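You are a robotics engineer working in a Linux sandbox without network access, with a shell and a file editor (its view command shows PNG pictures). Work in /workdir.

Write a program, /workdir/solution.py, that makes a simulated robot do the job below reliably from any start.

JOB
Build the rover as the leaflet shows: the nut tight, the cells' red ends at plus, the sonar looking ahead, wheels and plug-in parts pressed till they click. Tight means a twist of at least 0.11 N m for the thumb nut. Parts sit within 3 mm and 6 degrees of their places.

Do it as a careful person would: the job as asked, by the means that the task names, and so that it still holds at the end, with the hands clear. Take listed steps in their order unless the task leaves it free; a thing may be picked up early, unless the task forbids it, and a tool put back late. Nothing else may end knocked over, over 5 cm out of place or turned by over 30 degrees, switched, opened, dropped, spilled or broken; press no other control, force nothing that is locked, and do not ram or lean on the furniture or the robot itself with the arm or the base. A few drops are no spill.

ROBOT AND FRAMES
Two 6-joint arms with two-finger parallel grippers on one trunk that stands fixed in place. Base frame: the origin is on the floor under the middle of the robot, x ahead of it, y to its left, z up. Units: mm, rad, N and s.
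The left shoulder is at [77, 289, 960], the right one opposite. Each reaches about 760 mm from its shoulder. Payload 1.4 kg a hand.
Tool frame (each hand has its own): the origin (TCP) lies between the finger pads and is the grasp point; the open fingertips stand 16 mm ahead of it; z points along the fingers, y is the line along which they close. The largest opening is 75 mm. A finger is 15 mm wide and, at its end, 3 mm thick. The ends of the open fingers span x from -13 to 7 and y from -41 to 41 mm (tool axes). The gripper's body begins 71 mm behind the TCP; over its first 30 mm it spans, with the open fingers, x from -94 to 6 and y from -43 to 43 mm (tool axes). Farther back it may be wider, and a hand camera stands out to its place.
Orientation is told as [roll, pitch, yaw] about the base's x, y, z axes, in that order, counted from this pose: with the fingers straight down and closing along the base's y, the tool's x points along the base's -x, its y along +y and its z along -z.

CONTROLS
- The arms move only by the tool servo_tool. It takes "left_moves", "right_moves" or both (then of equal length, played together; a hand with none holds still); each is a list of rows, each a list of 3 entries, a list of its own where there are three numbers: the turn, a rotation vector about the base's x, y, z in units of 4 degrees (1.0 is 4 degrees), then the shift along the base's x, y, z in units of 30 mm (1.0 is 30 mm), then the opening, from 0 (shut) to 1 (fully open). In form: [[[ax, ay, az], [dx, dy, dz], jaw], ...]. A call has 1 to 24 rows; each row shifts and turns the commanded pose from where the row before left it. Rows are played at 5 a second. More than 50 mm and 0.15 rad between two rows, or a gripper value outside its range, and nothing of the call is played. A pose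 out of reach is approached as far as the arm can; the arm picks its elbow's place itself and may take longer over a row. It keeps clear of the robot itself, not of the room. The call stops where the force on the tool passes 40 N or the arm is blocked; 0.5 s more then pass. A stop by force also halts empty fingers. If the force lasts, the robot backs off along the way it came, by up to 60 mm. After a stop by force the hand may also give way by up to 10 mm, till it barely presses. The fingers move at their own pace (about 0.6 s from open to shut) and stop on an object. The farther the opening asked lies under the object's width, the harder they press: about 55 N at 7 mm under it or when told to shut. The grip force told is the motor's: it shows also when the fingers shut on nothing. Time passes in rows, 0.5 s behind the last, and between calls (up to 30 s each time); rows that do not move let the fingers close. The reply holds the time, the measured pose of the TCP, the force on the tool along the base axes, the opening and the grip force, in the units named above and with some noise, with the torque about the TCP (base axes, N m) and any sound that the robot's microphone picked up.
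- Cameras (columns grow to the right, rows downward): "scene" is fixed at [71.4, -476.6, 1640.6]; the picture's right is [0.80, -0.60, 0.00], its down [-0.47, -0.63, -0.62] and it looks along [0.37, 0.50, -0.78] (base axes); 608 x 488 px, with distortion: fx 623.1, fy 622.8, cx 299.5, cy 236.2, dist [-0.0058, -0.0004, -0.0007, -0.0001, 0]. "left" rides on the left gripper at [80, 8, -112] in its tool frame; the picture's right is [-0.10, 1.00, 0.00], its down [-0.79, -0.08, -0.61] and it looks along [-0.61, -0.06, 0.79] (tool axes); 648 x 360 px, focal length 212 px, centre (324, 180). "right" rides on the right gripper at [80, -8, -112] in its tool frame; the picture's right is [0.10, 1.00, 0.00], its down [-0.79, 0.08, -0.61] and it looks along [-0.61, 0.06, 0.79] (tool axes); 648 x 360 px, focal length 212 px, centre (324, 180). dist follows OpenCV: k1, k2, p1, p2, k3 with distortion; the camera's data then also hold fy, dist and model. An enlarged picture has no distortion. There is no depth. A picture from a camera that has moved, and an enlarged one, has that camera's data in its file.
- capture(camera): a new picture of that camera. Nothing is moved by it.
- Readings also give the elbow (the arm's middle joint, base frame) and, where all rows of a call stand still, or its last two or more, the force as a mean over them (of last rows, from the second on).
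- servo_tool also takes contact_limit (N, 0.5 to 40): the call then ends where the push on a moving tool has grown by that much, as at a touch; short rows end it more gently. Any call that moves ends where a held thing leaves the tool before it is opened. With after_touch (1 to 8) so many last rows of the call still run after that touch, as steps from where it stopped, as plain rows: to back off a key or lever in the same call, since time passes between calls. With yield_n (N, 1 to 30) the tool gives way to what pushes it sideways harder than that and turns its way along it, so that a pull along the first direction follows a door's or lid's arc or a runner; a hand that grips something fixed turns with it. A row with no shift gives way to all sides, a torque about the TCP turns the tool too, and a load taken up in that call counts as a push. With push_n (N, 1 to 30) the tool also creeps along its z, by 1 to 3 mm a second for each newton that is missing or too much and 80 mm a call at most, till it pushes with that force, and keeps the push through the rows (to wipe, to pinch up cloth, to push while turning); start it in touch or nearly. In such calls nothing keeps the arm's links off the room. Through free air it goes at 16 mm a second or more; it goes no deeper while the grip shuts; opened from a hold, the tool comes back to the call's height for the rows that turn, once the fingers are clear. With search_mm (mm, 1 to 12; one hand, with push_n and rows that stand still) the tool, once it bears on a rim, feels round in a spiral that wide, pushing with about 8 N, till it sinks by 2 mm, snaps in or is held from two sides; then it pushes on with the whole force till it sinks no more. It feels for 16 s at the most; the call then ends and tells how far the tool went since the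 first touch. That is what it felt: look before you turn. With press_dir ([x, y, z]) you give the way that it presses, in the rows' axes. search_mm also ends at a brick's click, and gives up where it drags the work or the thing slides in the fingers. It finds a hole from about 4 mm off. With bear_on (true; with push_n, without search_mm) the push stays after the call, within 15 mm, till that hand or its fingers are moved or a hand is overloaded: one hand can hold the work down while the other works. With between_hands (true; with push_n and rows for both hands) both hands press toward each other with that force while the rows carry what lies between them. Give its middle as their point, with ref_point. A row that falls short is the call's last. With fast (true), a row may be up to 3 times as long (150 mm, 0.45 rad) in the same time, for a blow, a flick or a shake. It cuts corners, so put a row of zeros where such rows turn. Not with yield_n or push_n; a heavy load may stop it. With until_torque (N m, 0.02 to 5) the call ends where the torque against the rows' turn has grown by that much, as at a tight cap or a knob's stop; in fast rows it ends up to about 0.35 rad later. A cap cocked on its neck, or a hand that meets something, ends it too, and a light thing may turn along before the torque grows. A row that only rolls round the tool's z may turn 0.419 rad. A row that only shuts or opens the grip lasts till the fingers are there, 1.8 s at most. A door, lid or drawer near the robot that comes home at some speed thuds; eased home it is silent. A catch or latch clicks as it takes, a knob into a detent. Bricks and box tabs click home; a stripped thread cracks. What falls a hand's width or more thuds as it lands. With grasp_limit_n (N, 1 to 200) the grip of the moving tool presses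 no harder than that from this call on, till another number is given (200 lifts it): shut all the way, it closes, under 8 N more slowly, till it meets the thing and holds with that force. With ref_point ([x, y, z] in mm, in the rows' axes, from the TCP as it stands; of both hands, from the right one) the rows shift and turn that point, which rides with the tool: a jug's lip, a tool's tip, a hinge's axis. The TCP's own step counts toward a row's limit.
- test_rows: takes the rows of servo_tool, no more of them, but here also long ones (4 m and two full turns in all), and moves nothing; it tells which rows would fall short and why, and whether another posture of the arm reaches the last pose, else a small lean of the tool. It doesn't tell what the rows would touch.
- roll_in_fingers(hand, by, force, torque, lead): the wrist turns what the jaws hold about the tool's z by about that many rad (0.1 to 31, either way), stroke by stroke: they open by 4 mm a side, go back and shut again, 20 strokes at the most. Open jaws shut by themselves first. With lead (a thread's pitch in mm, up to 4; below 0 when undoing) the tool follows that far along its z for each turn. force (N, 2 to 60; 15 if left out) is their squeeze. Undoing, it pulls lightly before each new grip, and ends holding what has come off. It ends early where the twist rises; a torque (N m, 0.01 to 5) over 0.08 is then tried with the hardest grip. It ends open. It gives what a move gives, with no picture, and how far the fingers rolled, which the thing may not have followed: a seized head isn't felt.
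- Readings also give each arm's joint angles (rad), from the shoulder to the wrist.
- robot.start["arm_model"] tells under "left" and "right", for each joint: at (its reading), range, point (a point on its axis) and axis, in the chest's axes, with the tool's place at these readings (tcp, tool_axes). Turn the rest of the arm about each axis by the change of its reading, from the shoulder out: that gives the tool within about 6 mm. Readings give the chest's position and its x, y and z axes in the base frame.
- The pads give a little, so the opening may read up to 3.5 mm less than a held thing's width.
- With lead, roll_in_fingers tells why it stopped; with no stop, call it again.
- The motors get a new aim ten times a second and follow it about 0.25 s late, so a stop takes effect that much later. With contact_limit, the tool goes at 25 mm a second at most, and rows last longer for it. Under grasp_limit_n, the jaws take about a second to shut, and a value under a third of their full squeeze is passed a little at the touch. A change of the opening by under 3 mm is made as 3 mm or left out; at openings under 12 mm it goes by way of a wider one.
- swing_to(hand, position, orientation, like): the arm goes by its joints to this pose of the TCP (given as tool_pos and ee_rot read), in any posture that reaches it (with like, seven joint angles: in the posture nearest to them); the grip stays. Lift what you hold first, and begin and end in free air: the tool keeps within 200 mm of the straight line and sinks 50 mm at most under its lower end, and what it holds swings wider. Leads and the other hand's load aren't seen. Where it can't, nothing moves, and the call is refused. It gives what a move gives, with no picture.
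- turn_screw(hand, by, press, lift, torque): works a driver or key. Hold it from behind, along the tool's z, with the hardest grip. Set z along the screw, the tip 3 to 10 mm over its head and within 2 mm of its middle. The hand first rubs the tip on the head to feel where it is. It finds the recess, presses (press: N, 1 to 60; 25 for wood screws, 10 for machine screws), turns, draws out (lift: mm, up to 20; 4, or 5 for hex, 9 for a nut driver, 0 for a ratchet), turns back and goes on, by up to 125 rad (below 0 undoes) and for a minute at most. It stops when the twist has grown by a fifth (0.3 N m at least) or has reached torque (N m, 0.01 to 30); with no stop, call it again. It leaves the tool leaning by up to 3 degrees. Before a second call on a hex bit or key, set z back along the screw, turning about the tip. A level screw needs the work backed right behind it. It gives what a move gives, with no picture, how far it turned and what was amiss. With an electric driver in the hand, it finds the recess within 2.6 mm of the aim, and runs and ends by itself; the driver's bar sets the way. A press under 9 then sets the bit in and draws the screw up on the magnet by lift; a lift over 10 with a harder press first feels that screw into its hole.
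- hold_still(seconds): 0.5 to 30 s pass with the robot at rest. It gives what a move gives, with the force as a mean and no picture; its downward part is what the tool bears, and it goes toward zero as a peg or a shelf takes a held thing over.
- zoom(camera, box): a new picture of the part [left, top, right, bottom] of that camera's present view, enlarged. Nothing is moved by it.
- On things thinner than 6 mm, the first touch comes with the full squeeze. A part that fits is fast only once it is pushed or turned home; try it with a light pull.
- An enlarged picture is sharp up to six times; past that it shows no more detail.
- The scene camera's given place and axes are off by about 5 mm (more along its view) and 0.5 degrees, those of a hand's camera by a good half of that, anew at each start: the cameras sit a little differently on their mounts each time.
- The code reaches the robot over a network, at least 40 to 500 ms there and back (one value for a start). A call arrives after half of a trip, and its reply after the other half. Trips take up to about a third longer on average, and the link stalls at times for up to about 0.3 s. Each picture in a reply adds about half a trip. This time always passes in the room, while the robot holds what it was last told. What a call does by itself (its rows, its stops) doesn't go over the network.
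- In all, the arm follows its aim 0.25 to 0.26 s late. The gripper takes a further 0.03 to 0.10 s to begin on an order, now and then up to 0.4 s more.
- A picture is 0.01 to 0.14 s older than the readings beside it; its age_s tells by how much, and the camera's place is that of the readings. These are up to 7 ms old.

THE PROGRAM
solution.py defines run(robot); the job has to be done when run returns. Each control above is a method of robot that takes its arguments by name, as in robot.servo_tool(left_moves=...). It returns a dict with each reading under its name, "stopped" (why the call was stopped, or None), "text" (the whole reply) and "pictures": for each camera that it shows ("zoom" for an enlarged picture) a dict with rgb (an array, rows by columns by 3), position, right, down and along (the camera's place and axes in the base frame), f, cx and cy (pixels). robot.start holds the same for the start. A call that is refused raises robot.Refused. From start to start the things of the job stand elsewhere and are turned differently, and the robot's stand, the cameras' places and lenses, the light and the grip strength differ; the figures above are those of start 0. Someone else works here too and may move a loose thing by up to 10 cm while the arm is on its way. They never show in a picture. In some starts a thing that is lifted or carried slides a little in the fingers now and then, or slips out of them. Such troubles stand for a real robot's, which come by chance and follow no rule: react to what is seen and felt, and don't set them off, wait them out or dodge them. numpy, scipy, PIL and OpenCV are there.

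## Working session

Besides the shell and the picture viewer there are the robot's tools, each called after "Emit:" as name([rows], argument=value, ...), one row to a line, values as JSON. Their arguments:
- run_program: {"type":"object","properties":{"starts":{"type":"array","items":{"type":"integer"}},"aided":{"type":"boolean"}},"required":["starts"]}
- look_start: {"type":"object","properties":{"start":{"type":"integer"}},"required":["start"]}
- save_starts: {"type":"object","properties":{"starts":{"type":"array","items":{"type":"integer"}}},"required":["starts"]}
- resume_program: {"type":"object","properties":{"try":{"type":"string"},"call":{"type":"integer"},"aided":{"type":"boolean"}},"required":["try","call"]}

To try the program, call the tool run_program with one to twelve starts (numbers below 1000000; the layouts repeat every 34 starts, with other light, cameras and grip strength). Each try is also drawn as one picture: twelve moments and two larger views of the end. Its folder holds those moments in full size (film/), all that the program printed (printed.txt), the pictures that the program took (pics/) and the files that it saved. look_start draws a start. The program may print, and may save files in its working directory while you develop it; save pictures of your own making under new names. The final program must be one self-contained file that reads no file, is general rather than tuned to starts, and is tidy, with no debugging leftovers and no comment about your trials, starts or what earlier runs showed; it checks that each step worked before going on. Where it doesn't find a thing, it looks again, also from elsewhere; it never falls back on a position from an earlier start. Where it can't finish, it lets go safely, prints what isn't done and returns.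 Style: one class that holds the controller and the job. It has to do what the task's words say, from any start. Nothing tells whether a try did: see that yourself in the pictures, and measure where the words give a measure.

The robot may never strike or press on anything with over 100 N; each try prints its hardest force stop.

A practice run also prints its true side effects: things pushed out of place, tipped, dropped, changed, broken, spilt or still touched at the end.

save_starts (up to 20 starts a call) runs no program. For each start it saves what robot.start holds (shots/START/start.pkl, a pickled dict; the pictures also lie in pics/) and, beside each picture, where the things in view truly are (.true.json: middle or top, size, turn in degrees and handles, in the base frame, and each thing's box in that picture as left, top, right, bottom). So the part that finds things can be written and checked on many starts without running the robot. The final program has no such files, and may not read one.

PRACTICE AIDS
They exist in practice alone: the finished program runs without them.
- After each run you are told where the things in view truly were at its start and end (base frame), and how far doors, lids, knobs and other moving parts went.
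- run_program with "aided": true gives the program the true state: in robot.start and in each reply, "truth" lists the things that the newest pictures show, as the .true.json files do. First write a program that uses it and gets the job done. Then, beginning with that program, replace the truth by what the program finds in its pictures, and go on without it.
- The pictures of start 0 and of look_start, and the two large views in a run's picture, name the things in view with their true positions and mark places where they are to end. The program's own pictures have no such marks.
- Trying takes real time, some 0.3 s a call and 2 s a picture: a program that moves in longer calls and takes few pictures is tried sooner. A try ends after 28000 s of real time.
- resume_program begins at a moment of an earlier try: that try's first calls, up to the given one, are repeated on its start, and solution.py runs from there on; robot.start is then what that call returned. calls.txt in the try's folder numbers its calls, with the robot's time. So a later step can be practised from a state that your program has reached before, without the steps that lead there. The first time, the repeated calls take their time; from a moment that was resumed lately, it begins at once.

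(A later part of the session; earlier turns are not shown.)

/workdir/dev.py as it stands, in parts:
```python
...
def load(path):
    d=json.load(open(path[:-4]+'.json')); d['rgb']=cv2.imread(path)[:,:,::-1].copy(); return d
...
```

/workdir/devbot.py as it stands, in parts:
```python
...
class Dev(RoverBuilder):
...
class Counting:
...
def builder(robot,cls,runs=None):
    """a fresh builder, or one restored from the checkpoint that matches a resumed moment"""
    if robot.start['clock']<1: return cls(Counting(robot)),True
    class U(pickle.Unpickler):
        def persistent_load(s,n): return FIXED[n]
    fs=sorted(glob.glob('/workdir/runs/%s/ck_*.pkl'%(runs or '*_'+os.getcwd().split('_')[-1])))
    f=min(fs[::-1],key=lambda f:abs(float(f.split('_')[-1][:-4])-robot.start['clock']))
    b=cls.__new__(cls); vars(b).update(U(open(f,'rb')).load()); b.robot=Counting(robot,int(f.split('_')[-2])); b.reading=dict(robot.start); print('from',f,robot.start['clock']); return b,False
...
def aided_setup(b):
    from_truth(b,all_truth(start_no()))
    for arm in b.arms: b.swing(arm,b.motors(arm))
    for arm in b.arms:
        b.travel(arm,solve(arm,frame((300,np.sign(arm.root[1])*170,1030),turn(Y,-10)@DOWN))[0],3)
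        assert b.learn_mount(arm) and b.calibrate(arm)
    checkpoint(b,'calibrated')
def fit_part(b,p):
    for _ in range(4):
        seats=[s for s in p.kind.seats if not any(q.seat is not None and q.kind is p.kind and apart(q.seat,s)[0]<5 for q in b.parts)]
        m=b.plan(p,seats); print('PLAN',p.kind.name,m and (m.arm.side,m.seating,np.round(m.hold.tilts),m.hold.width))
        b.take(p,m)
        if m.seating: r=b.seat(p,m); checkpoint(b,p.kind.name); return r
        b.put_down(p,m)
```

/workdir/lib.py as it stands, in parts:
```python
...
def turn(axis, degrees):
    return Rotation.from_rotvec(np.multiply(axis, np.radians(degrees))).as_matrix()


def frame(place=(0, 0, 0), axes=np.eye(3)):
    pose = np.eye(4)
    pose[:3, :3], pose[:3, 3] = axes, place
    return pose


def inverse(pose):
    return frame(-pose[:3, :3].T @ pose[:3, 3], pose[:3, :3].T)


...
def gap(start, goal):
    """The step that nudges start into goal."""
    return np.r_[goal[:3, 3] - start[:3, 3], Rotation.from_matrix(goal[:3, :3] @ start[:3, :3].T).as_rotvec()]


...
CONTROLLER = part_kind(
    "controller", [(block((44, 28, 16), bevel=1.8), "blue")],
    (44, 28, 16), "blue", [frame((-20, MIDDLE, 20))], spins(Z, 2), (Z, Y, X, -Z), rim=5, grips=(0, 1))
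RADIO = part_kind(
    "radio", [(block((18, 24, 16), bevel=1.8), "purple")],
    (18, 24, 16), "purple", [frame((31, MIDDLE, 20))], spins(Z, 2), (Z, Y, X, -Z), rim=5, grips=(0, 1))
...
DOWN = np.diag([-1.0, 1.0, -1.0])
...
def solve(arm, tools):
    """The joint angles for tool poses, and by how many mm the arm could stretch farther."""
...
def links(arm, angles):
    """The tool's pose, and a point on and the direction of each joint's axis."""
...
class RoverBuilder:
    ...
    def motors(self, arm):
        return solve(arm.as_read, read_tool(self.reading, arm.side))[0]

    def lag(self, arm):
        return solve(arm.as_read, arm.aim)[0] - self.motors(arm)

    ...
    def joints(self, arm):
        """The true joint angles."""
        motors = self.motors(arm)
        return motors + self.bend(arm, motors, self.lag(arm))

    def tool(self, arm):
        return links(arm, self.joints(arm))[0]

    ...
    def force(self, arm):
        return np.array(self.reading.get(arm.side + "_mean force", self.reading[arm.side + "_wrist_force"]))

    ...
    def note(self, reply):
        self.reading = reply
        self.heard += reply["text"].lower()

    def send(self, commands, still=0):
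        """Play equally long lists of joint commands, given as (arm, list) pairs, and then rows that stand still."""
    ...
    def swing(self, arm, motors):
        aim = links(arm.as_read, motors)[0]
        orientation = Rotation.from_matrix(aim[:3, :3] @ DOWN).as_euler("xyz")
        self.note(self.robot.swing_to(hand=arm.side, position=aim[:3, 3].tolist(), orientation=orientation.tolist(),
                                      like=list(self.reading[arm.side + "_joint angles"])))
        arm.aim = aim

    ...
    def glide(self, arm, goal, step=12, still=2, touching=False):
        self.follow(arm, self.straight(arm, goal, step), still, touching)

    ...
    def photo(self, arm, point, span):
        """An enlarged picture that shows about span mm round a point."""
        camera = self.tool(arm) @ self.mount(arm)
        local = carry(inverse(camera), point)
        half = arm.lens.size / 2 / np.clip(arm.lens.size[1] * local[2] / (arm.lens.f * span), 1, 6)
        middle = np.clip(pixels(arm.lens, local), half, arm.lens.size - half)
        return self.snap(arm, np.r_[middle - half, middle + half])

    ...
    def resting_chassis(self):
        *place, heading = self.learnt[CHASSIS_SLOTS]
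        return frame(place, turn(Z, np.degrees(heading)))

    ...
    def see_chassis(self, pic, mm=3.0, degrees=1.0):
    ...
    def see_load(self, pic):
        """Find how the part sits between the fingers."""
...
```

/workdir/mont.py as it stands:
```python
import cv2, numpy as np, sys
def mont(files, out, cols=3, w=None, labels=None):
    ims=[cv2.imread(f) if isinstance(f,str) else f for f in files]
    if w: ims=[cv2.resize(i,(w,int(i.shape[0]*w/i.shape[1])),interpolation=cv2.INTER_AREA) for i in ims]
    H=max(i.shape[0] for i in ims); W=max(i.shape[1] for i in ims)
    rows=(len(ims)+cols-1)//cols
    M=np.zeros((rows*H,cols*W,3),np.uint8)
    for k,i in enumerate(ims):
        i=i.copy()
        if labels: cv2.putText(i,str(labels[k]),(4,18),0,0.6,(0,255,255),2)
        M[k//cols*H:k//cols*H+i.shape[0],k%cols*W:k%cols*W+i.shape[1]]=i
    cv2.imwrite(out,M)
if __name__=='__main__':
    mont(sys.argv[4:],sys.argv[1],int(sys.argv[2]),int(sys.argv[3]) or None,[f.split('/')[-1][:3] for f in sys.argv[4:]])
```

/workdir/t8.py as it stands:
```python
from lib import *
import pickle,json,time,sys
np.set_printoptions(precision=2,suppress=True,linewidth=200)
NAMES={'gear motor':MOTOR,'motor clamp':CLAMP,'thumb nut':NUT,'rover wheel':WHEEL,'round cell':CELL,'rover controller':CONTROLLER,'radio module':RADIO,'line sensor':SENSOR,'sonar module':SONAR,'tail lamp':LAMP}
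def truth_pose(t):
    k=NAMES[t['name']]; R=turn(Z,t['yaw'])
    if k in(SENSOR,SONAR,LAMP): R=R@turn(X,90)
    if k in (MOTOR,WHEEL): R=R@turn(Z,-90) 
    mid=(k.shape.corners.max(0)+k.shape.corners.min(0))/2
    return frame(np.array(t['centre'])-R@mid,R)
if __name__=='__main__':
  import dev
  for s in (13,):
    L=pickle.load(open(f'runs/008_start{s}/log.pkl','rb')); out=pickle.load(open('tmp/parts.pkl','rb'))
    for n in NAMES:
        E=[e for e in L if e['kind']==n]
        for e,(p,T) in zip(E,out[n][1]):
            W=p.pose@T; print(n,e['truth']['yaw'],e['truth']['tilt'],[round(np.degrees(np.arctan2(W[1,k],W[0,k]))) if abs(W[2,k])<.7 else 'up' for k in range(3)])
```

Emit:
run_program(starts=[26], aided=true)

```text
start 26: the program ran to its end; ended at 119 s after 78 calls; force stops 0; side effects: liner brain is still touched; picture: runs/017_start26/film.png
truly, at the start (base frame, mm): rover chassis middle [458.0, -83.0, 766.0], turned 109.0 degrees; gear motor middle [311.0, 108.0, 750.0], turned -126.0 degrees; gear motor middle [323.0, -219.0, 750.0], turned -95.0 degrees; motor clamp middle [474.0, 382.0, 746.0], turned -2.0 degrees; rover wheel middle [472.0, 180.0, 768.0], turned -168.0 degrees; round cell middle [440.0, 132.0, 755.0], turned -78.0 degrees; line sensor middle [276.0, -63.0, 747.0], turned 108.0 degrees; rover wheel middle [489.0, 102.0, 768.0], turned -168.0 degrees; round cell middle [401.0, 123.0, 755.0], turned -78.0 degrees; line sensor middle [407.0, -288.0, 747.0], turned 57.0 degrees; thumb nut middle [569.0, 45.0, 747.0], turned -1.0 degrees; rover controller middle [288.0, -288.0, 748.0], turned -89.0 degrees; radio module middle [314.0, -347.0, 748.0], turned 126.0 degrees; sonar module middle [547.0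, -428.0, 750.0], turned 53.0 degrees; tail lamp middle [284.0, -127.0, 748.0], turned -123.0 degrees; small propeller middle [305.0, 545.0, 746.0], turned -86.0 degrees
truly, at the end (base frame, mm): rover chassis middle [458.0, -83.0, 766.0], turned 109.0 degrees; gear motor middle [311.0, 108.0, 750.0], turned -126.0 degrees; gear motor middle [323.0, -219.0, 750.0], turned -95.0 degrees; motor clamp middle [474.0, 382.0, 746.0], turned -2.0 degrees; rover wheel middle [472.0, 180.0, 768.0], turned -168.0 degrees; round cell middle [440.0, 132.0, 755.0], turned -78.0 degrees; line sensor middle [276.0, -63.0, 747.0], turned 108.0 degrees; rover wheel middle [489.0, 102.0, 768.0], turned -168.0 degrees; round cell middle [401.0, 123.0, 755.0], turned -78.0 degrees; line sensor middle [407.0, -288.0, 747.0], turned 57.0 degrees; thumb nut middle [569.0, 45.0, 747.0], turned -1.0 degrees; rover controller middle [526.0, -83.0, 873.0], turned 109.0 degrees; radio module middle [314.0, -347.0, 748.0], turned 126.0 degrees; sonar module middle [547.0, -428.0, 750.0], turned 53.0 degrees; tail lamp middle [284.0, -127.0, 748.0], turned -123.0 degrees; leaflet middle [702.0, -55.0, 873.0], turned -90.0 degrees
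CK 32 calibrated
PLAN controller ('right', True, array([0., 0.]), np.float64(28.0))
  55.6 part controller 0.93 583 [ 0.5  1.1  4.  -0.3 -0.2  0.6]
  60.5 part controller 0.89 613 [ 0.1  0.5  0.3 -0.1  0.   0.1]
  62.9 grip 28.0 26.9 [-0.1  0.   0.1 -0.   0.3 -0. ]
  71.1 load controller 0.69 613 [-0.   0.1 -0.  -0.4  0.2 -0. ]
  71.1 miss [-1.5  0.6 21.1 -0.9 -0.4  0.1]
  84.2 load controller 0.73 613 [-0.  -0.1  0.  -0.1  0.6  0.1]
  84.2 miss [ 0.3  6.  -3.3  1.1 -0.3 -0.9]
  97.1 load controller 0.65 613 [ 0.1 -0.1 -0.2 -0.1  0.8  0.1]
  97.1 miss [ 0.1  1.3  1.2  0.5 -0.2  0.1]
 100.4 load controller 0.68 602 [ 0.2 -0.1 -0.4 -0.2  0.9  0.2]
 100.4 miss [-0.  -0.1 -0.2  0.  -0.3 -0. ]
 103.0 press 0 [-1.2 -1.3  6.6  0.   0.4  0. ] [ 1.53 -0.86  6.33] right joints allow a turn about the tool's z of: [0.349, -0.873]
 104.6 press 4.0 [-1.4 -1.3  5.1 -0.1  0.5  0. ] [ 0.5  -1.42  8.75] right joints allow a turn about the tool's z of: [0.349, -0.873]
 106.1 press 8.0 [-2.2 -1.4  3.9 -0.2  0.8  0. ] [-1.82 -2.53 11.51] right joints allow a turn about the tool's z of: [0.349, -0.873]
 107.7 press 12.0 [-1.9 -1.3  2.7 -0.2  0.8  0. ] [ 0.89 -1.36 16.36] right joints allow a turn about the tool's z of: [0.349, -0.873]
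 109.3 press 16.0 [-2.2 -1.5  1.4 -0.3  0.9  0. ] [ 2.15 -0.26 20.96] right joints allow a turn about the tool's z of: [0.349, -0.873]
 110.8 press 20.0 [-3.7 -1.9 -0.6 -0.5  1.   0. ] [ 1.74 -1.34 23.63] right joints allow a turn about the tool's z of: [0.349, -1.047]
 112.3 press 24.0 [-4.3 -2.3 -1.7 -0.4  1.   0. ] [ 2.49 -0.97 27.1 ] right joints allow a turn about the tool's z of: [0.349, -1.047]
 113.9 press 28.0 [-6.2 -2.8 -6.9 -0.7  1.4  0.1] [ 2.55 -0.19 29.04] right joints allow a turn about the tool's z of: [0.349, -1.222]
 "/workdir/lib.py", line 1209, in press
    self.send([(arm, [command + self.pushing(arm, angles, point, way * f) for f in (force - 2, force)])], 2)
    ~~~~~~~~~^^^^^^^^^^^^^^^^^^^^^^^^^^^^^^^^^^^^^^^^^^^^^^^^^^^^^^^^^^^^^^^^^^^^^^^^^^^^^^^^^^^^^^^^^^^^^^^ "/workdir/lib.py", line 730, in send
    self.halted([arm for arm, _ in commands])
    ~~~~~~~~~~~^^^^^^^^^^^^^^^^^^^^^^^^^^^^^^ "/workdir/lib.py", line 736, in halted
    raise Setback(reason)
lib.Setback: stopped in row 3 (right hand): the arm was blocked; the commanded pose is now the measured one
```

```bash
cd /workdir && python3 mont.py tmp/m.png 3 540 runs/017_start26/v00*.jpg; ls runs/017_start26/film; tail -25 runs/017_start26/calls.txt | head -14
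```

```text
00_0s.png
01_13s.png
02_25s.png
03_33s.png
04_44s.png
05_56s.png
06_70s.png
07_82s.png
08_93s.png
09_99s.png
10_111s.png
11_119s.png
54 86.1 s servo_tool
55 87.5 s servo_tool
56 88.8 s servo_tool
57 90.2 s servo_tool
58 91.5 s servo_tool
59 92.9 s servo_tool
60 94.3 s servo_tool
61 95.8 s servo_tool
62 97.1 s servo_tool
63 97.4 s zoom
64 99.0 s servo_tool
65 100.4 s servo_tool
66 100.6 s zoom
67 103.0 s servo_tool
```

View /workdir/tmp/m.png

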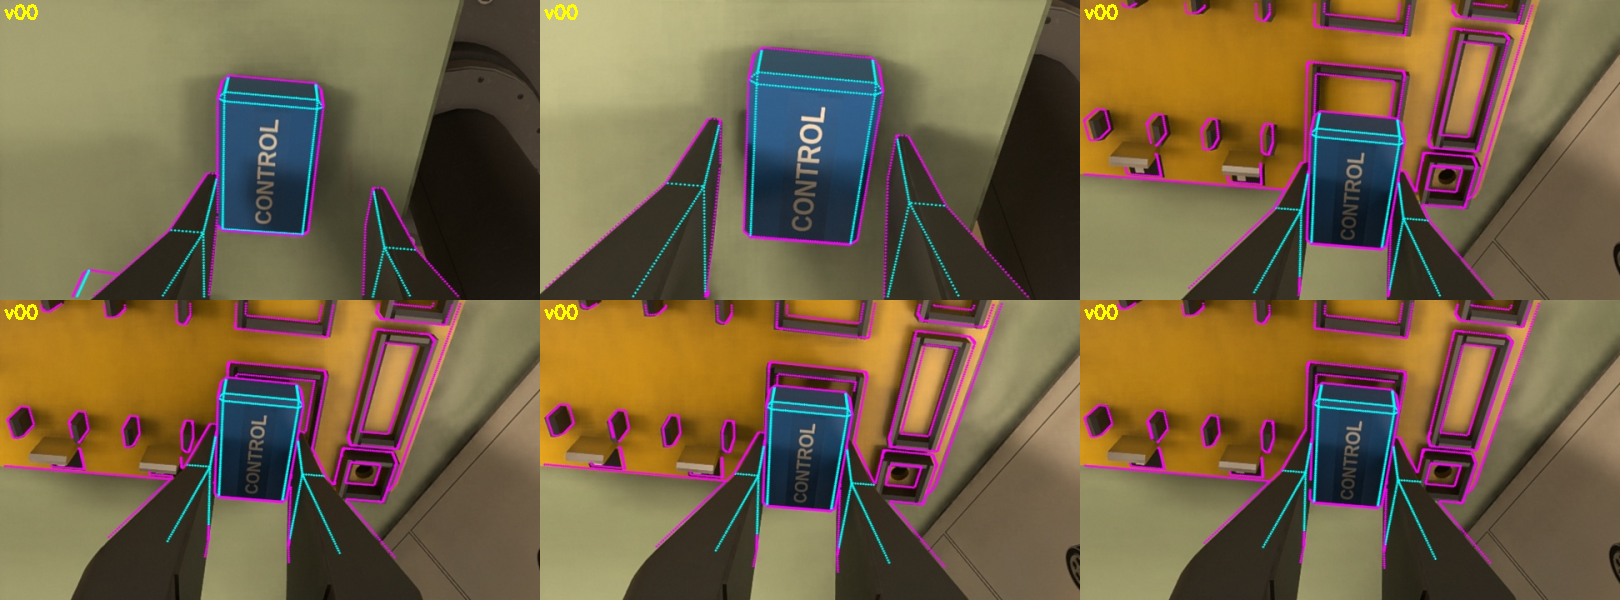

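```bash
cd /workdir && cat > solution.py <<'E'
import sys; sys.path.insert(0,'/workdir')
from devbot import *
class D(Dev):
    log=False
    def follow(self,arm,path,still=2,touching=False):
        q0=self.joints(arm); super().follow(arm,path,still,touching); q1=self.joints(arm)
        g=gap(links(arm,path[-1])[0],self.tool(arm))
        if self.log: print(len(path),'want',((path[-1]-q0)*1e3).round(),'err',((q1-path[-1])*1e3).round(),'lag',(self.lag(arm)*1e3).round(),'tip',g[:3].round(1),self.force(arm).round())
    def line_up(self,*a):
        self.log=True; print(a[0].lags*1e3,self.motors(a[0]),self.lag(a[0])*1e3); super().line_up(*a)
    def press(self,arm,goal,point,way,most):
        self.glide(arm,goal,2,touching=True); pic=self.photo(arm,point,80); self.see_load(pic); self.see_chassis(pic)
        print(gap(arm.load.kind.seats[0],inverse(self.chassis)@pic.tool@arm.load.held))
        r=self.robot.servo_tool(right_moves=[[[0,0,0],[0,0,0],0]]*20,push_n=25); print(r['text']); self.note(r)
        pic=self.photo(arm,point,80); 
        r=self.robot.servo_tool(right_moves=[[[0,0,0],[0,0,0],0]]*20,push_n=30,bear_on=True); print(r['text']); self.note(r)
        pic=self.photo(arm,point,80); 
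        raise Exception
@guarded
def run(robot):
    b,fresh=builder(robot,D)
    if fresh: aided_setup(b)
    for kind in (CONTROLLER,RADIO):
        for p in b.parts:
            if p.kind is kind: print(fit_part(b,p))
E
```

```text
(no output)
```

Emit:
resume_program(try="017_start26", call=32)

```text
start 26: the program ran to its end; ended at 94 s after 24 calls; force stops 0; side effects: liner brain is still touched; liner brain does not stay where it was left; picture: runs/018_start26/film.png
truly, at the start (base frame, mm): rover chassis middle [458.0, -83.0, 766.0], turned 109.0 degrees; gear motor middle [311.0, 108.0, 750.0], turned -126.0 degrees; gear motor middle [323.0, -219.0, 750.0], turned -95.0 degrees; motor clamp middle [474.0, 382.0, 746.0], turned -2.0 degrees; rover wheel middle [472.0, 180.0, 768.0], turned -168.0 degrees; round cell middle [440.0, 132.0, 755.0], turned -78.0 degrees; line sensor middle [276.0, -63.0, 747.0], turned 108.0 degrees; rover wheel middle [489.0, 102.0, 768.0], turned -168.0 degrees; round cell middle [401.0, 123.0, 755.0], turned -78.0 degrees; line sensor middle [407.0, -288.0, 747.0], turned 57.0 degrees; thumb nut middle [569.0, 45.0, 747.0], turned -1.0 degrees; rover controller middle [288.0, -288.0, 748.0], turned -89.0 degrees; radio module middle [314.0, -347.0, 748.0], turned 126.0 degrees; sonar module middle [547.0, -428.0, 750.0], turned 53.0 degrees; tail lamp middle [284.0, -127.0, 748.0], turned -123.0 degrees; small propeller middle [305.0, 545.0, 746.0], turned -86.0 degrees
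truly, at the end (base frame, mm): rover chassis middle [458.0, -83.0, 766.0], turned 109.0 degrees; gear motor middle [311.0, 108.0, 750.0], turned -126.0 degrees; gear motor middle [323.0, -219.0, 750.0], turned -95.0 degrees; motor clamp middle [474.0, 382.0, 746.0], turned -2.0 degrees; rover wheel middle [472.0, 180.0, 768.0], turned -168.0 degrees; round cell middle [440.0, 132.0, 755.0], turned -78.0 degrees; line sensor middle [276.0, -63.0, 747.0], turned 108.0 degrees; rover wheel middle [489.0, 102.0, 768.0], turned -168.0 degrees; round cell middle [401.0, 123.0, 755.0], turned -78.0 degrees; line sensor middle [407.0, -288.0, 747.0], turned 57.0 degrees; thumb nut middle [569.0, 45.0, 747.0], turned -1.0 degrees; rover controller middle [525.0, -82.0, 764.0], turned 107.0 degrees; radio module middle [314.0, -347.0, 748.0], turned 126.0 degrees; sonar module middle [547.0, -428.0, 750.0], turned 53.0 degrees; tail lamp middle [284.0, -127.0, 748.0], turned -123.0 degrees; leaflet middle [702.0, -55.0, 873.0], turned -90.0 degrees
. 0. 3. 0.] err [ 1. -1.  1.  0. -5. -4.] lag [ 4. 16. -7. 11. 15. -7.] tip [-0.5 -0.2 -0.1] [-1. -1.  0.]
  80.4 load controller 0.65 613 [ 0.  -0.1 -0.5 -0.2  0.4  0.1]
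  80.4 miss [0.  0.6 0.1 0.4 0.2 0.7]
6 want [ -1.   5.  32. -43.   3.  10.] err [ -6.  -3. -18.  32.  13.  -6.] lag [ -4.  21.  22. -34.   2.  15.] tip [-1.3 -1.4  6.7] [0. 0. 5.]
  83.3 load controller 0.70 613 [ 0.  -0.2 -0.5  0.1  0.3  0.2]
[-0.26  2.53  5.11 -0.02 -0.03  3.14]
clock: 88.6
left_tool_pos: [248.8, 478.0, 964.6]
left_ee_rot: [0.008, -0.258, 0.756]
left_wrist_force: [1.2, -0.3, 0.5]
left_mean force: [0.74, 0.58, 0.08]
left_moment: [0.01, -0.02, 0.0]
left_width: 74.9
left_grasp_force: 0.0
left_joint angles: [-0.75, -0.119, 0.0, 1.984, 1.016, 1.58, 0.003]
left_elbow: [52.0, 292.0, 1222.0]
right_tool_pos: [524.9, -74.2, 775.1]
right_ee_rot: [0.033, 0.014, -1.241]
right_wrist_force: [-6.6, -3.8, 23.2]
right_mean force: [-4.66, -2.8, 16.84]
right_moment: [-0.62, 0.34, -0.1]
right_width: 26.9
right_grasp_force: 51.3
right_joint angles: [0.363, 1.134, 0.0, 0.904, 1.068, 1.559, 1.604]
right_elbow: [302.0, -207.9, 1071.1]
right joints allow a turn about the tool's z of: [0.349, -0.698]
chest position: [-0.4, 0.1, 960.0]
chest axes: [[1.0, 0.0, 0.0005], [0.0, 1.0, 0.0], [-0.0005, 0.0, 1.0]]
clock: 93.7
left_tool_pos: [248.6, 477.7, 964.7]
left_ee_rot: [0.008, -0.258, 0.754]
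left_wrist_force: [0.5, 0.7, 0.3]
left_mean force: [0.75, 0.45, 0.13]
left_moment: [-0.01, -0.02, -0.01]
left_width: 74.9
left_grasp_force: 0.1
left_joint angles: [-0.75, -0.119, 0.0, 1.986, 1.018, 1.58, 0.003]
left_elbow: [52.0, 292.0, 1222.0]
right_tool_pos: [525.3, -72.1, 772.1]
right_ee_rot: [0.026, 0.035, -1.239]
right_wrist_force: [-5.7, -4.2, 29.6]
right_mean force: [-6.51, -4.48, 27.81]
right_still pressing with: 30
right_moment: [-0.75, 0.43, -0.06]
right_width: 27.3
right_grasp_force: 51.0
right_joint angles: [0.36, 1.157, 0.0, 0.874, 1.082, 1.536, 1.599]
right_elbow: [304.9, -208.0, 1066.1]
right joints allow a turn about the tool's z of: [0.349, -0.698]
chest position: [-0.5, 0.1, 960.0]
chest axes: [[1.0, 0.0, 0.0006], [0.0, 1.0, 0.0], [-0.0006, 0.0, 1.0]]
 "/workdir/devbot.py", line 88, in fit_part
    if m.seating: r=b.seat(p,m); checkpoint(b,p.kind.name); return r
                    ~~~~~~^^^^^ "/workdir/lib.py", line 1224, in seat
    clicked = self.press(arm, shifted(home @ inverse(part.held), -2 * Z), home[:3, 3], -Z, kind.push) "solution.py", line 18, in press
    raise Exception
Exception
```

```bash
cd /workdir && head -22 runs/018_start26/printed.txt
```

```text
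from /workdir/runs/017_start26/ck_32_52.1.pkl 52.3
PLAN controller ('right', True, array([0., 0.]), np.float64(28.0))
  55.5 part controller 0.91 613 [ 0.5  0.4  4.  -0.4 -0.3  0.5]
  60.7 part controller 0.90 613 [ 0.   1.2  0.1 -0.1 -0.   0.1]
  63.1 grip 28.0 26.9 [-0.8  0.   0.7 -0.   0.1  0. ]
[[-10.19 -15.85 -26.09  -5.25 -10.72 -12.57]
 [  6.26  25.66   3.47  19.1    8.88  10.1 ]] [ 0.38  1.04  0.72  1.31 -0.03  1.6 ] [  6.26  25.66 -26.09  19.1    8.88  10.1 ]
  71.3 load controller 0.67 613 [-0.2  0.1 -0.2 -0.3  0.1  0.2]
  71.3 miss [-2.9  1.  19.1 -0.8  0.1 -0.2]
3 want [  5.  50. -20. -17.   2.   1.] err [  1.   8. -16.   2.  -2.   2.] lag [  6.  18. -10.  -7.  10.   8.] tip [2.8 1.1 0.2] [-4. -2.  0.]
1 want [ 0.  0.  0. 12.  0.  0.] err [ 0.  1. -1. 10.  1.  1.] lag [ 5. 17. -8. 10. 10.  7.] tip [-2.  -0.5  0. ] [-3. -1.  0.]
1 want [ 0.  0.  0. -9.  0. -3.] err [-0. -0.  1. -4. -0. -5.] lag [ 6. 17. -9. -2. 10. -8.] tip [ 0.6  0.2 -0.1] [-1. -1.  0.]
1 want [0. 0. 0. 3. 0. 5.] err [-0.  2. -3.  1.  2. -1.] lag [ 6. 15. -6. 10.  8.  9.] tip [ 0.4  0.4 -0.1] [-2. -1.  0.]
1 want [ 0.  0.  0.  0. -3. -5.] err [ 0. -0.  0.  0. -5.  2.] lag [  5.  15.  -6.  10.  -6. -10.] tip [ 0.2 -0.5 -0.1] [-1. -1.  0.]
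1 want [0. 0. 0. 0. 3. 0.] err [ 1. -1.  1.  0. -5. -4.] lag [ 4. 16. -7. 11. 15. -7.] tip [-0.5 -0.2 -0.1] [-1. -1.  0.]
  80.4 load controller 0.65 613 [ 0.  -0.1 -0.5 -0.2  0.4  0.1]
  80.4 miss [0.  0.6 0.1 0.4 0.2 0.7]
6 want [ -1.   5.  32. -43.   3.  10.] err [ -6.  -3. -18.  32.  13.  -6.] lag [ -4.  21.  22. -34.   2.  15.] tip [-1.3 -1.4  6.7] [0. 0. 5.]
  83.3 load controller 0.70 613 [ 0.  -0.2 -0.5  0.1  0.3  0.2]
[-0.26  2.53  5.11 -0.02 -0.03  3.14]
clock: 88.6
left_tool_pos: [248.8, 478.0, 964.6]
```

```bash
cd /workdir
cat > solution.py <<'E'
import sys; sys.path.insert(0,'/workdir')
from devbot import *
@guarded
def run(robot):
    b=Dev(Counting(robot)); b.learnt[60:]=900,0,740,0; b.chassis=b.resting_chassis(); rng=np.random.default_rng(0); LOG=[]
    for arm in b.arms: b.swing(arm,b.motors(arm))
    band=np.array([8,25,14,10,10,10])*1e-3
    for r,z in ((330,900),(450,880),(400,930)):
        Q=[solve(a.as_read,frame((60+r*.95,np.sign(a.root[1])*(300-.3*r),z),turn(Z,20)@DOWN))[0] for a in b.arms]
        b.send([(a,np.linspace(b.motors(a),q,8)) for a,q in zip(b.arms,Q)],2)
        for sg in (1,-1):
          for n,still in ((1,2),(3,2),(6,2)):
            for k in range(4):
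                eps=rng.uniform(-2e-3,2e-3,6); end=sg*band+eps; back=-sg*(band+0.010)
                path=[back,back]+list(np.linspace(sg*(band-0.014),end,n+1)[1:])
                b.send([(a,q+np.array(path)) for a,q in zip(b.arms,Q)],still)
                l1=[b.lag(a) for a in b.arms]
                if k==3: b.send([(a,[]) for a in b.arms],5)
                LOG.append((r,sg,n,l1,[b.lag(a) for a in b.arms]))
    pickle.dump(LOG,open('log.pkl','wb'))
E
cat > tmp/a.py <<'E'
import sys; sys.path.insert(0,'/workdir')
from devbot import *
L=pickle.load(open(sorted(glob.glob('runs/*/log.pkl'))[-1],'rb'))
np.set_printoptions(precision=1)
for arm in (0,1):
 for i in range(0,len(L),4):
  G=L[i:i+4]; l=np.array([g[3][arm] for g in G])*1e3
  print(arm,G[0][:3],'mean',l.mean(0),'sd',l.std(0,ddof=1),'creep',((G[3][4][arm]-G[3][3][arm])*1e3).round())
E
```

```text
(no output)
```

Emit:
run_program(starts=[26])

```text
start 26: the program ran to its end; ended at 202 s after 95 calls; force stops 0; side effects: none; picture: runs/019_start26/film.png
truly, at the start (base frame, mm): rover chassis middle [458.0, -83.0, 766.0], turned 109.0 degrees; gear motor middle [311.0, 108.0, 750.0], turned -126.0 degrees; gear motor middle [323.0, -219.0, 750.0], turned -95.0 degrees; motor clamp middle [474.0, 382.0, 746.0], turned -2.0 degrees; rover wheel middle [472.0, 180.0, 768.0], turned -168.0 degrees; round cell middle [440.0, 132.0, 755.0], turned -78.0 degrees; line sensor middle [276.0, -63.0, 747.0], turned 108.0 degrees; rover wheel middle [489.0, 102.0, 768.0], turned -168.0 degrees; round cell middle [401.0, 123.0, 755.0], turned -78.0 degrees; line sensor middle [407.0, -288.0, 747.0], turned 57.0 degrees; thumb nut middle [569.0, 45.0, 747.0], turned -1.0 degrees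; rover controller middle [288.0, -288.0, 748.0], turned -89.0 degrees; radio module middle [314.0, -347.0, 748.0], turned 126.0 degrees; sonar module middle [547.0, -428.0, 750.0], turned 53.0 degrees; tail lamp middle [284.0, -127.0, 748.0], turned -123.0 degrees; small propeller middle [305.0, 545.0, 746.0], turned -86.0 degrees
truly, at the end (base frame, mm): rover chassis middle [458.0, -83.0, 766.0], turned 109.0 degrees; gear motor middle [311.0, 108.0, 750.0], turned -126.0 degrees; gear motor middle [323.0, -219.0, 750.0], turned -95.0 degrees; motor clamp middle [474.0, 382.0, 746.0], turned -2.0 degrees; rover wheel middle [472.0, 180.0, 768.0], turned -168.0 degrees; round cell middle [440.0, 132.0, 755.0], turned -78.0 degrees; line sensor middle [276.0, -63.0, 747.0], turned 108.0 degrees; rover wheel middle [489.0, 102.0, 768.0], turned -168.0 degrees; round cell middle [401.0, 123.0, 755.0], turned -78.0 degrees; line sensor middle [407.0, -288.0, 747.0], turned 57.0 degrees; thumb nut middle [569.0, 45.0, 747.0], turned -1.0 degrees; rover controller middle [288.0, -288.0, 748.0], turned -89.0 degrees; radio module middle [314.0, -347.0, 748.0], turned 126.0 degrees; sonar module middle [547.0, -428.0, 750.0], turned 53.0 degrees; tail lamp middle [284.0, -127.0, 748.0], turned -123.0 degrees; wheel rest middle [446.0, 133.0, 747.0], turned -78.0 degrees
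```

```bash
cd /workdir && python3 tmp/a.py
```

```text
0 (330, 1, 1) mean [ 4.6 16.2  1.6 13.6 11.9 10.5] sd [3.4 6.6 4.9 3.2 0.8 3.7] creep [ 0. -2.  2. -3. -1.  0.]
0 (330, 1, 3) mean [ 2.1 15.2 11.4  5.8 12.2  9.5] sd [2.4 2.  6.6 6.6 1.5 1.4] creep [-0. -1.  1. -1.  1. -3.]
0 (330, 1, 6) mean [ 4.3 15.7 10.7  5.1 12.3  9.1] sd [2.2 2.9 3.7 2.4 0.8 1. ] creep [-0.  0. -1.  1. -0. -0.]
0 (330, -1, 1) mean [-12.7 -20.5 -11.1  -8.   -9.9 -17.1] sd [4.  4.1 8.6 9.4 1.5 5.8] creep [ 0. -1.  2. -1. -0.  0.]
0 (330, -1, 3) mean [ -6.5 -23.4 -10.6  -6.7 -10.8 -11.9] sd [1.7 4.5 2.4 2.6 1.3 3.1] creep [ 1.  1. -0.  1. -1. -0.]
0 (330, -1, 6) mean [ -6.5 -25.4 -10.4  -8.8 -11.9  -9.8] sd [1.4 2.2 1.5 2.2 1.5 2. ] creep [ 1.  1. -0.  1. -1.  1.]
0 (450, 1, 1) mean [ -2.1  36.2 -34.3  21.2  10.5   5.1] sd [ 2.5  6.3 18.6  9.4  0.9  0.9] creep [-0.  1. -2.  1. -0. -0.]
0 (450, 1, 3) mean [ 3.  22.2 -0.2  7.4 10.9  9.4] sd [ 1.8  4.8 17.9  7.2  1.9  1.3] creep [-0.  1. -2.  1. -0. -0.]
0 (450, 1, 6) mean [ 4.3 19.1  4.8  4.1 10.6 10.5] sd [1.2 1.9 3.  2.8 2.7 1.5] creep [-0.  0. -1.  1. -0. -0.]
0 (450, -1, 1) mean [ -1.  -26.    3.1  -5.1 -11.6  -7.6] sd [ 1.6  7.  17.6  4.3  1.7  2.5] creep [ 0. -1.  2. -1. -0.  2.]
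0 (450, -1, 3) mean [ -4.6 -31.4   1.3 -14.7 -12.1  -8. ] sd [ 1.4 10.  15.6  9.4  1.3  3.7] creep [ 0.  2. -2.  2. -0.  0.]
0 (450, -1, 6) mean [ -4.6 -27.   -0.3  -5.2 -12.   -7.1] sd [ 1.9  3.7 13.4  6.4  0.9  2.8] creep [ 1.  2. -2.  2. -1.  1.]
0 (400, 1, 1) mean [ 4.3 24.6  6.9  5.8  9.5 12.7] sd [1.9 2.3 4.8 4.8 0.8 2.5] creep [-1.  0. -1.  0.  1. -2.]
0 (400, 1, 3) mean [ 5.8 23.6  2.8 11.  10.7 14.2] sd [2.5 3.8 4.1 4.6 1.2 1.8] creep [-0.  1. -2.  1.  0.  2.]
0 (400, 1, 6) mean [ 3.8 19.4  8.3  6.7 10.7  8.6] sd [2.1 2.9 6.6 1.3 0.9 3.1] creep [ 0. -3.  3. -3. -1.  0.]
0 (400, -1, 1) mean [ -0.4 -11.8 -24.6  -5.8 -11.   -5.7] sd [4.4 6.7 6.9 5.  1.5 4.4] creep [ 0.  2. -2.  2. -0.  0.]
0 (400, -1, 3) mean [ -4.3 -25.8 -13.7  -7.  -11.1  -8.3] sd [1.5 5.  3.5 3.3 0.5 1.9] creep [ 0. -1.  2. -2. -0.  0.]
0 (400, -1, 6) mean [ -3.8 -26.8  -9.1  -9.3 -12.5  -6.2] sd [0.6 3.9 4.1 4.9 0.5 1.2] creep [ 0. -0.  1. -1. -0.  0.]
1 (330, 1, 1) mean [ 4.7 14.  13.8  8.4  9.3  6.3] sd [1.6 4.5 6.2 4.  2.  1.9] creep [-0. -1.  1. -2.  0. -0.]
1 (330, 1, 3) mean [ 4.9 17.4  3.3 13.2 10.1  8.3] sd [2.5 2.  3.1 1.6 1.1 4.2] creep [-0.  0. -1.  0. -0. -0.]
1 (330, 1, 6) mean [ 2.7 18.   4.9 10.   7.6  5.4] sd [2.  3.4 4.4 4.5 2.1 2.8] creep [-0.  0. -0.  0. -0. -0.]
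1 (330, -1, 1) mean [ -2.9 -25.   -8.3 -12.4 -10.1  -4.2] sd [1.1 4.8 6.4 1.7 2.  1.9] creep [ 1.  1. -0.  2. -2.  1.]
1 (330, -1, 3) mean [ -5.  -27.  -10.   -8.1 -11.1  -7.1] sd [1.9 4.2 9.  5.5 1.3 3.8] creep [ 0. -1.  2. -1. -0. -2.]
1 (330, -1, 6) mean [ -3.8 -26.6  -6.8 -11.7 -11.4  -4. ] sd [2.3 1.2 1.  1.8 0.6 2.2] creep [ 0.  1. -1.  1. -0.  0.]
1 (450, 1, 1) mean [ 4.1 16.9  7.1 -0.6  7.8  8. ] sd [ 3.6  3.7 18.3  6.4  1.6  4.9] creep [-0.  1. -2.  1. -0. -0.]
1 (450, 1, 3) mean [ 5.2 13.8  5.4  0.6  7.6  8.7] sd [1.5 2.6 2.5 1.4 1.9 1.6] creep [-0. -0. -0.  0. -0. -0.]
1 (450, 1, 6) mean [  5.4  25.1 -13.8  11.6   8.3   9.1] sd [0.8 5.1 7.3 5.  1.3 1.8] creep [ 0.  0. -1.  0. -2.  0.]
1 (450, -1, 1) mean [ -2.  -22.9 -26.9   0.7 -11.3  -4.4] sd [ 2.2 15.4 20.8 15.2  1.2  1. ] creep [ 0.  3. -4.  3. -1.  1.]
1 (450, -1, 3) mean [ -4.7 -29.7  -3.1  -8.8  -8.9  -6.8] sd [ 1.9 15.6 41.2 20.5  2.   1.7] creep [ 0. -1.  4. -2. -0. -1.]
1 (450, -1, 6) mean [ -5.  -22.5  -1.2  -5.7  -9.8  -5.5] sd [ 1.5  6.4 10.2  5.4  0.7  2.7] creep [ 0.  4.  3.  1. -0. -2.]
1 (400, 1, 1) mean [ 2.8 18.1  2.3  8.1 10.2  9.8] sd [ 1.7  7.  14.1  7.3  2.3  0.8] creep [-0.  0. -1.  1. -0. -0.]
1 (400, 1, 3) mean [ 6.1 15.6 11.3  6.8  8.2 10.7] sd [ 1.7  7.  11.1  5.7  0.8  2.7] creep [-0.  0. -1.  1. -0. -0.]
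1 (400, 1, 6) mean [ 8.6 20.8  3.  10.2  6.6 11.8] sd [0.3 2.8 3.9 1.4 0.9 2.5] creep [-0.  1. -2.  1. -0. -0.]
1 (400, -1, 1) mean [ -1.  -32.3   3.2 -23.3 -11.1  -1.8] sd [ 5.   8.8 14.8 10.5  1.7  4.1] creep [1. 4. 1. 6. 0. 2.]
1 (400, -1, 3) mean [ -1.3 -21.9 -18.4  -9.1 -11.6  -2.8] sd [1.3 4.6 9.4 3.1 1.4 1.2] creep [ 0.  0.  1.  0. -0.  0.]
1 (400, -1, 6) mean [ -5.1 -24.6 -12.2  -8.8 -10.5  -5.7] sd [2.4 2.6 7.6 2.8 2.  1.5] creep [ 1. -1.  2. -1. -0.  1.]
```

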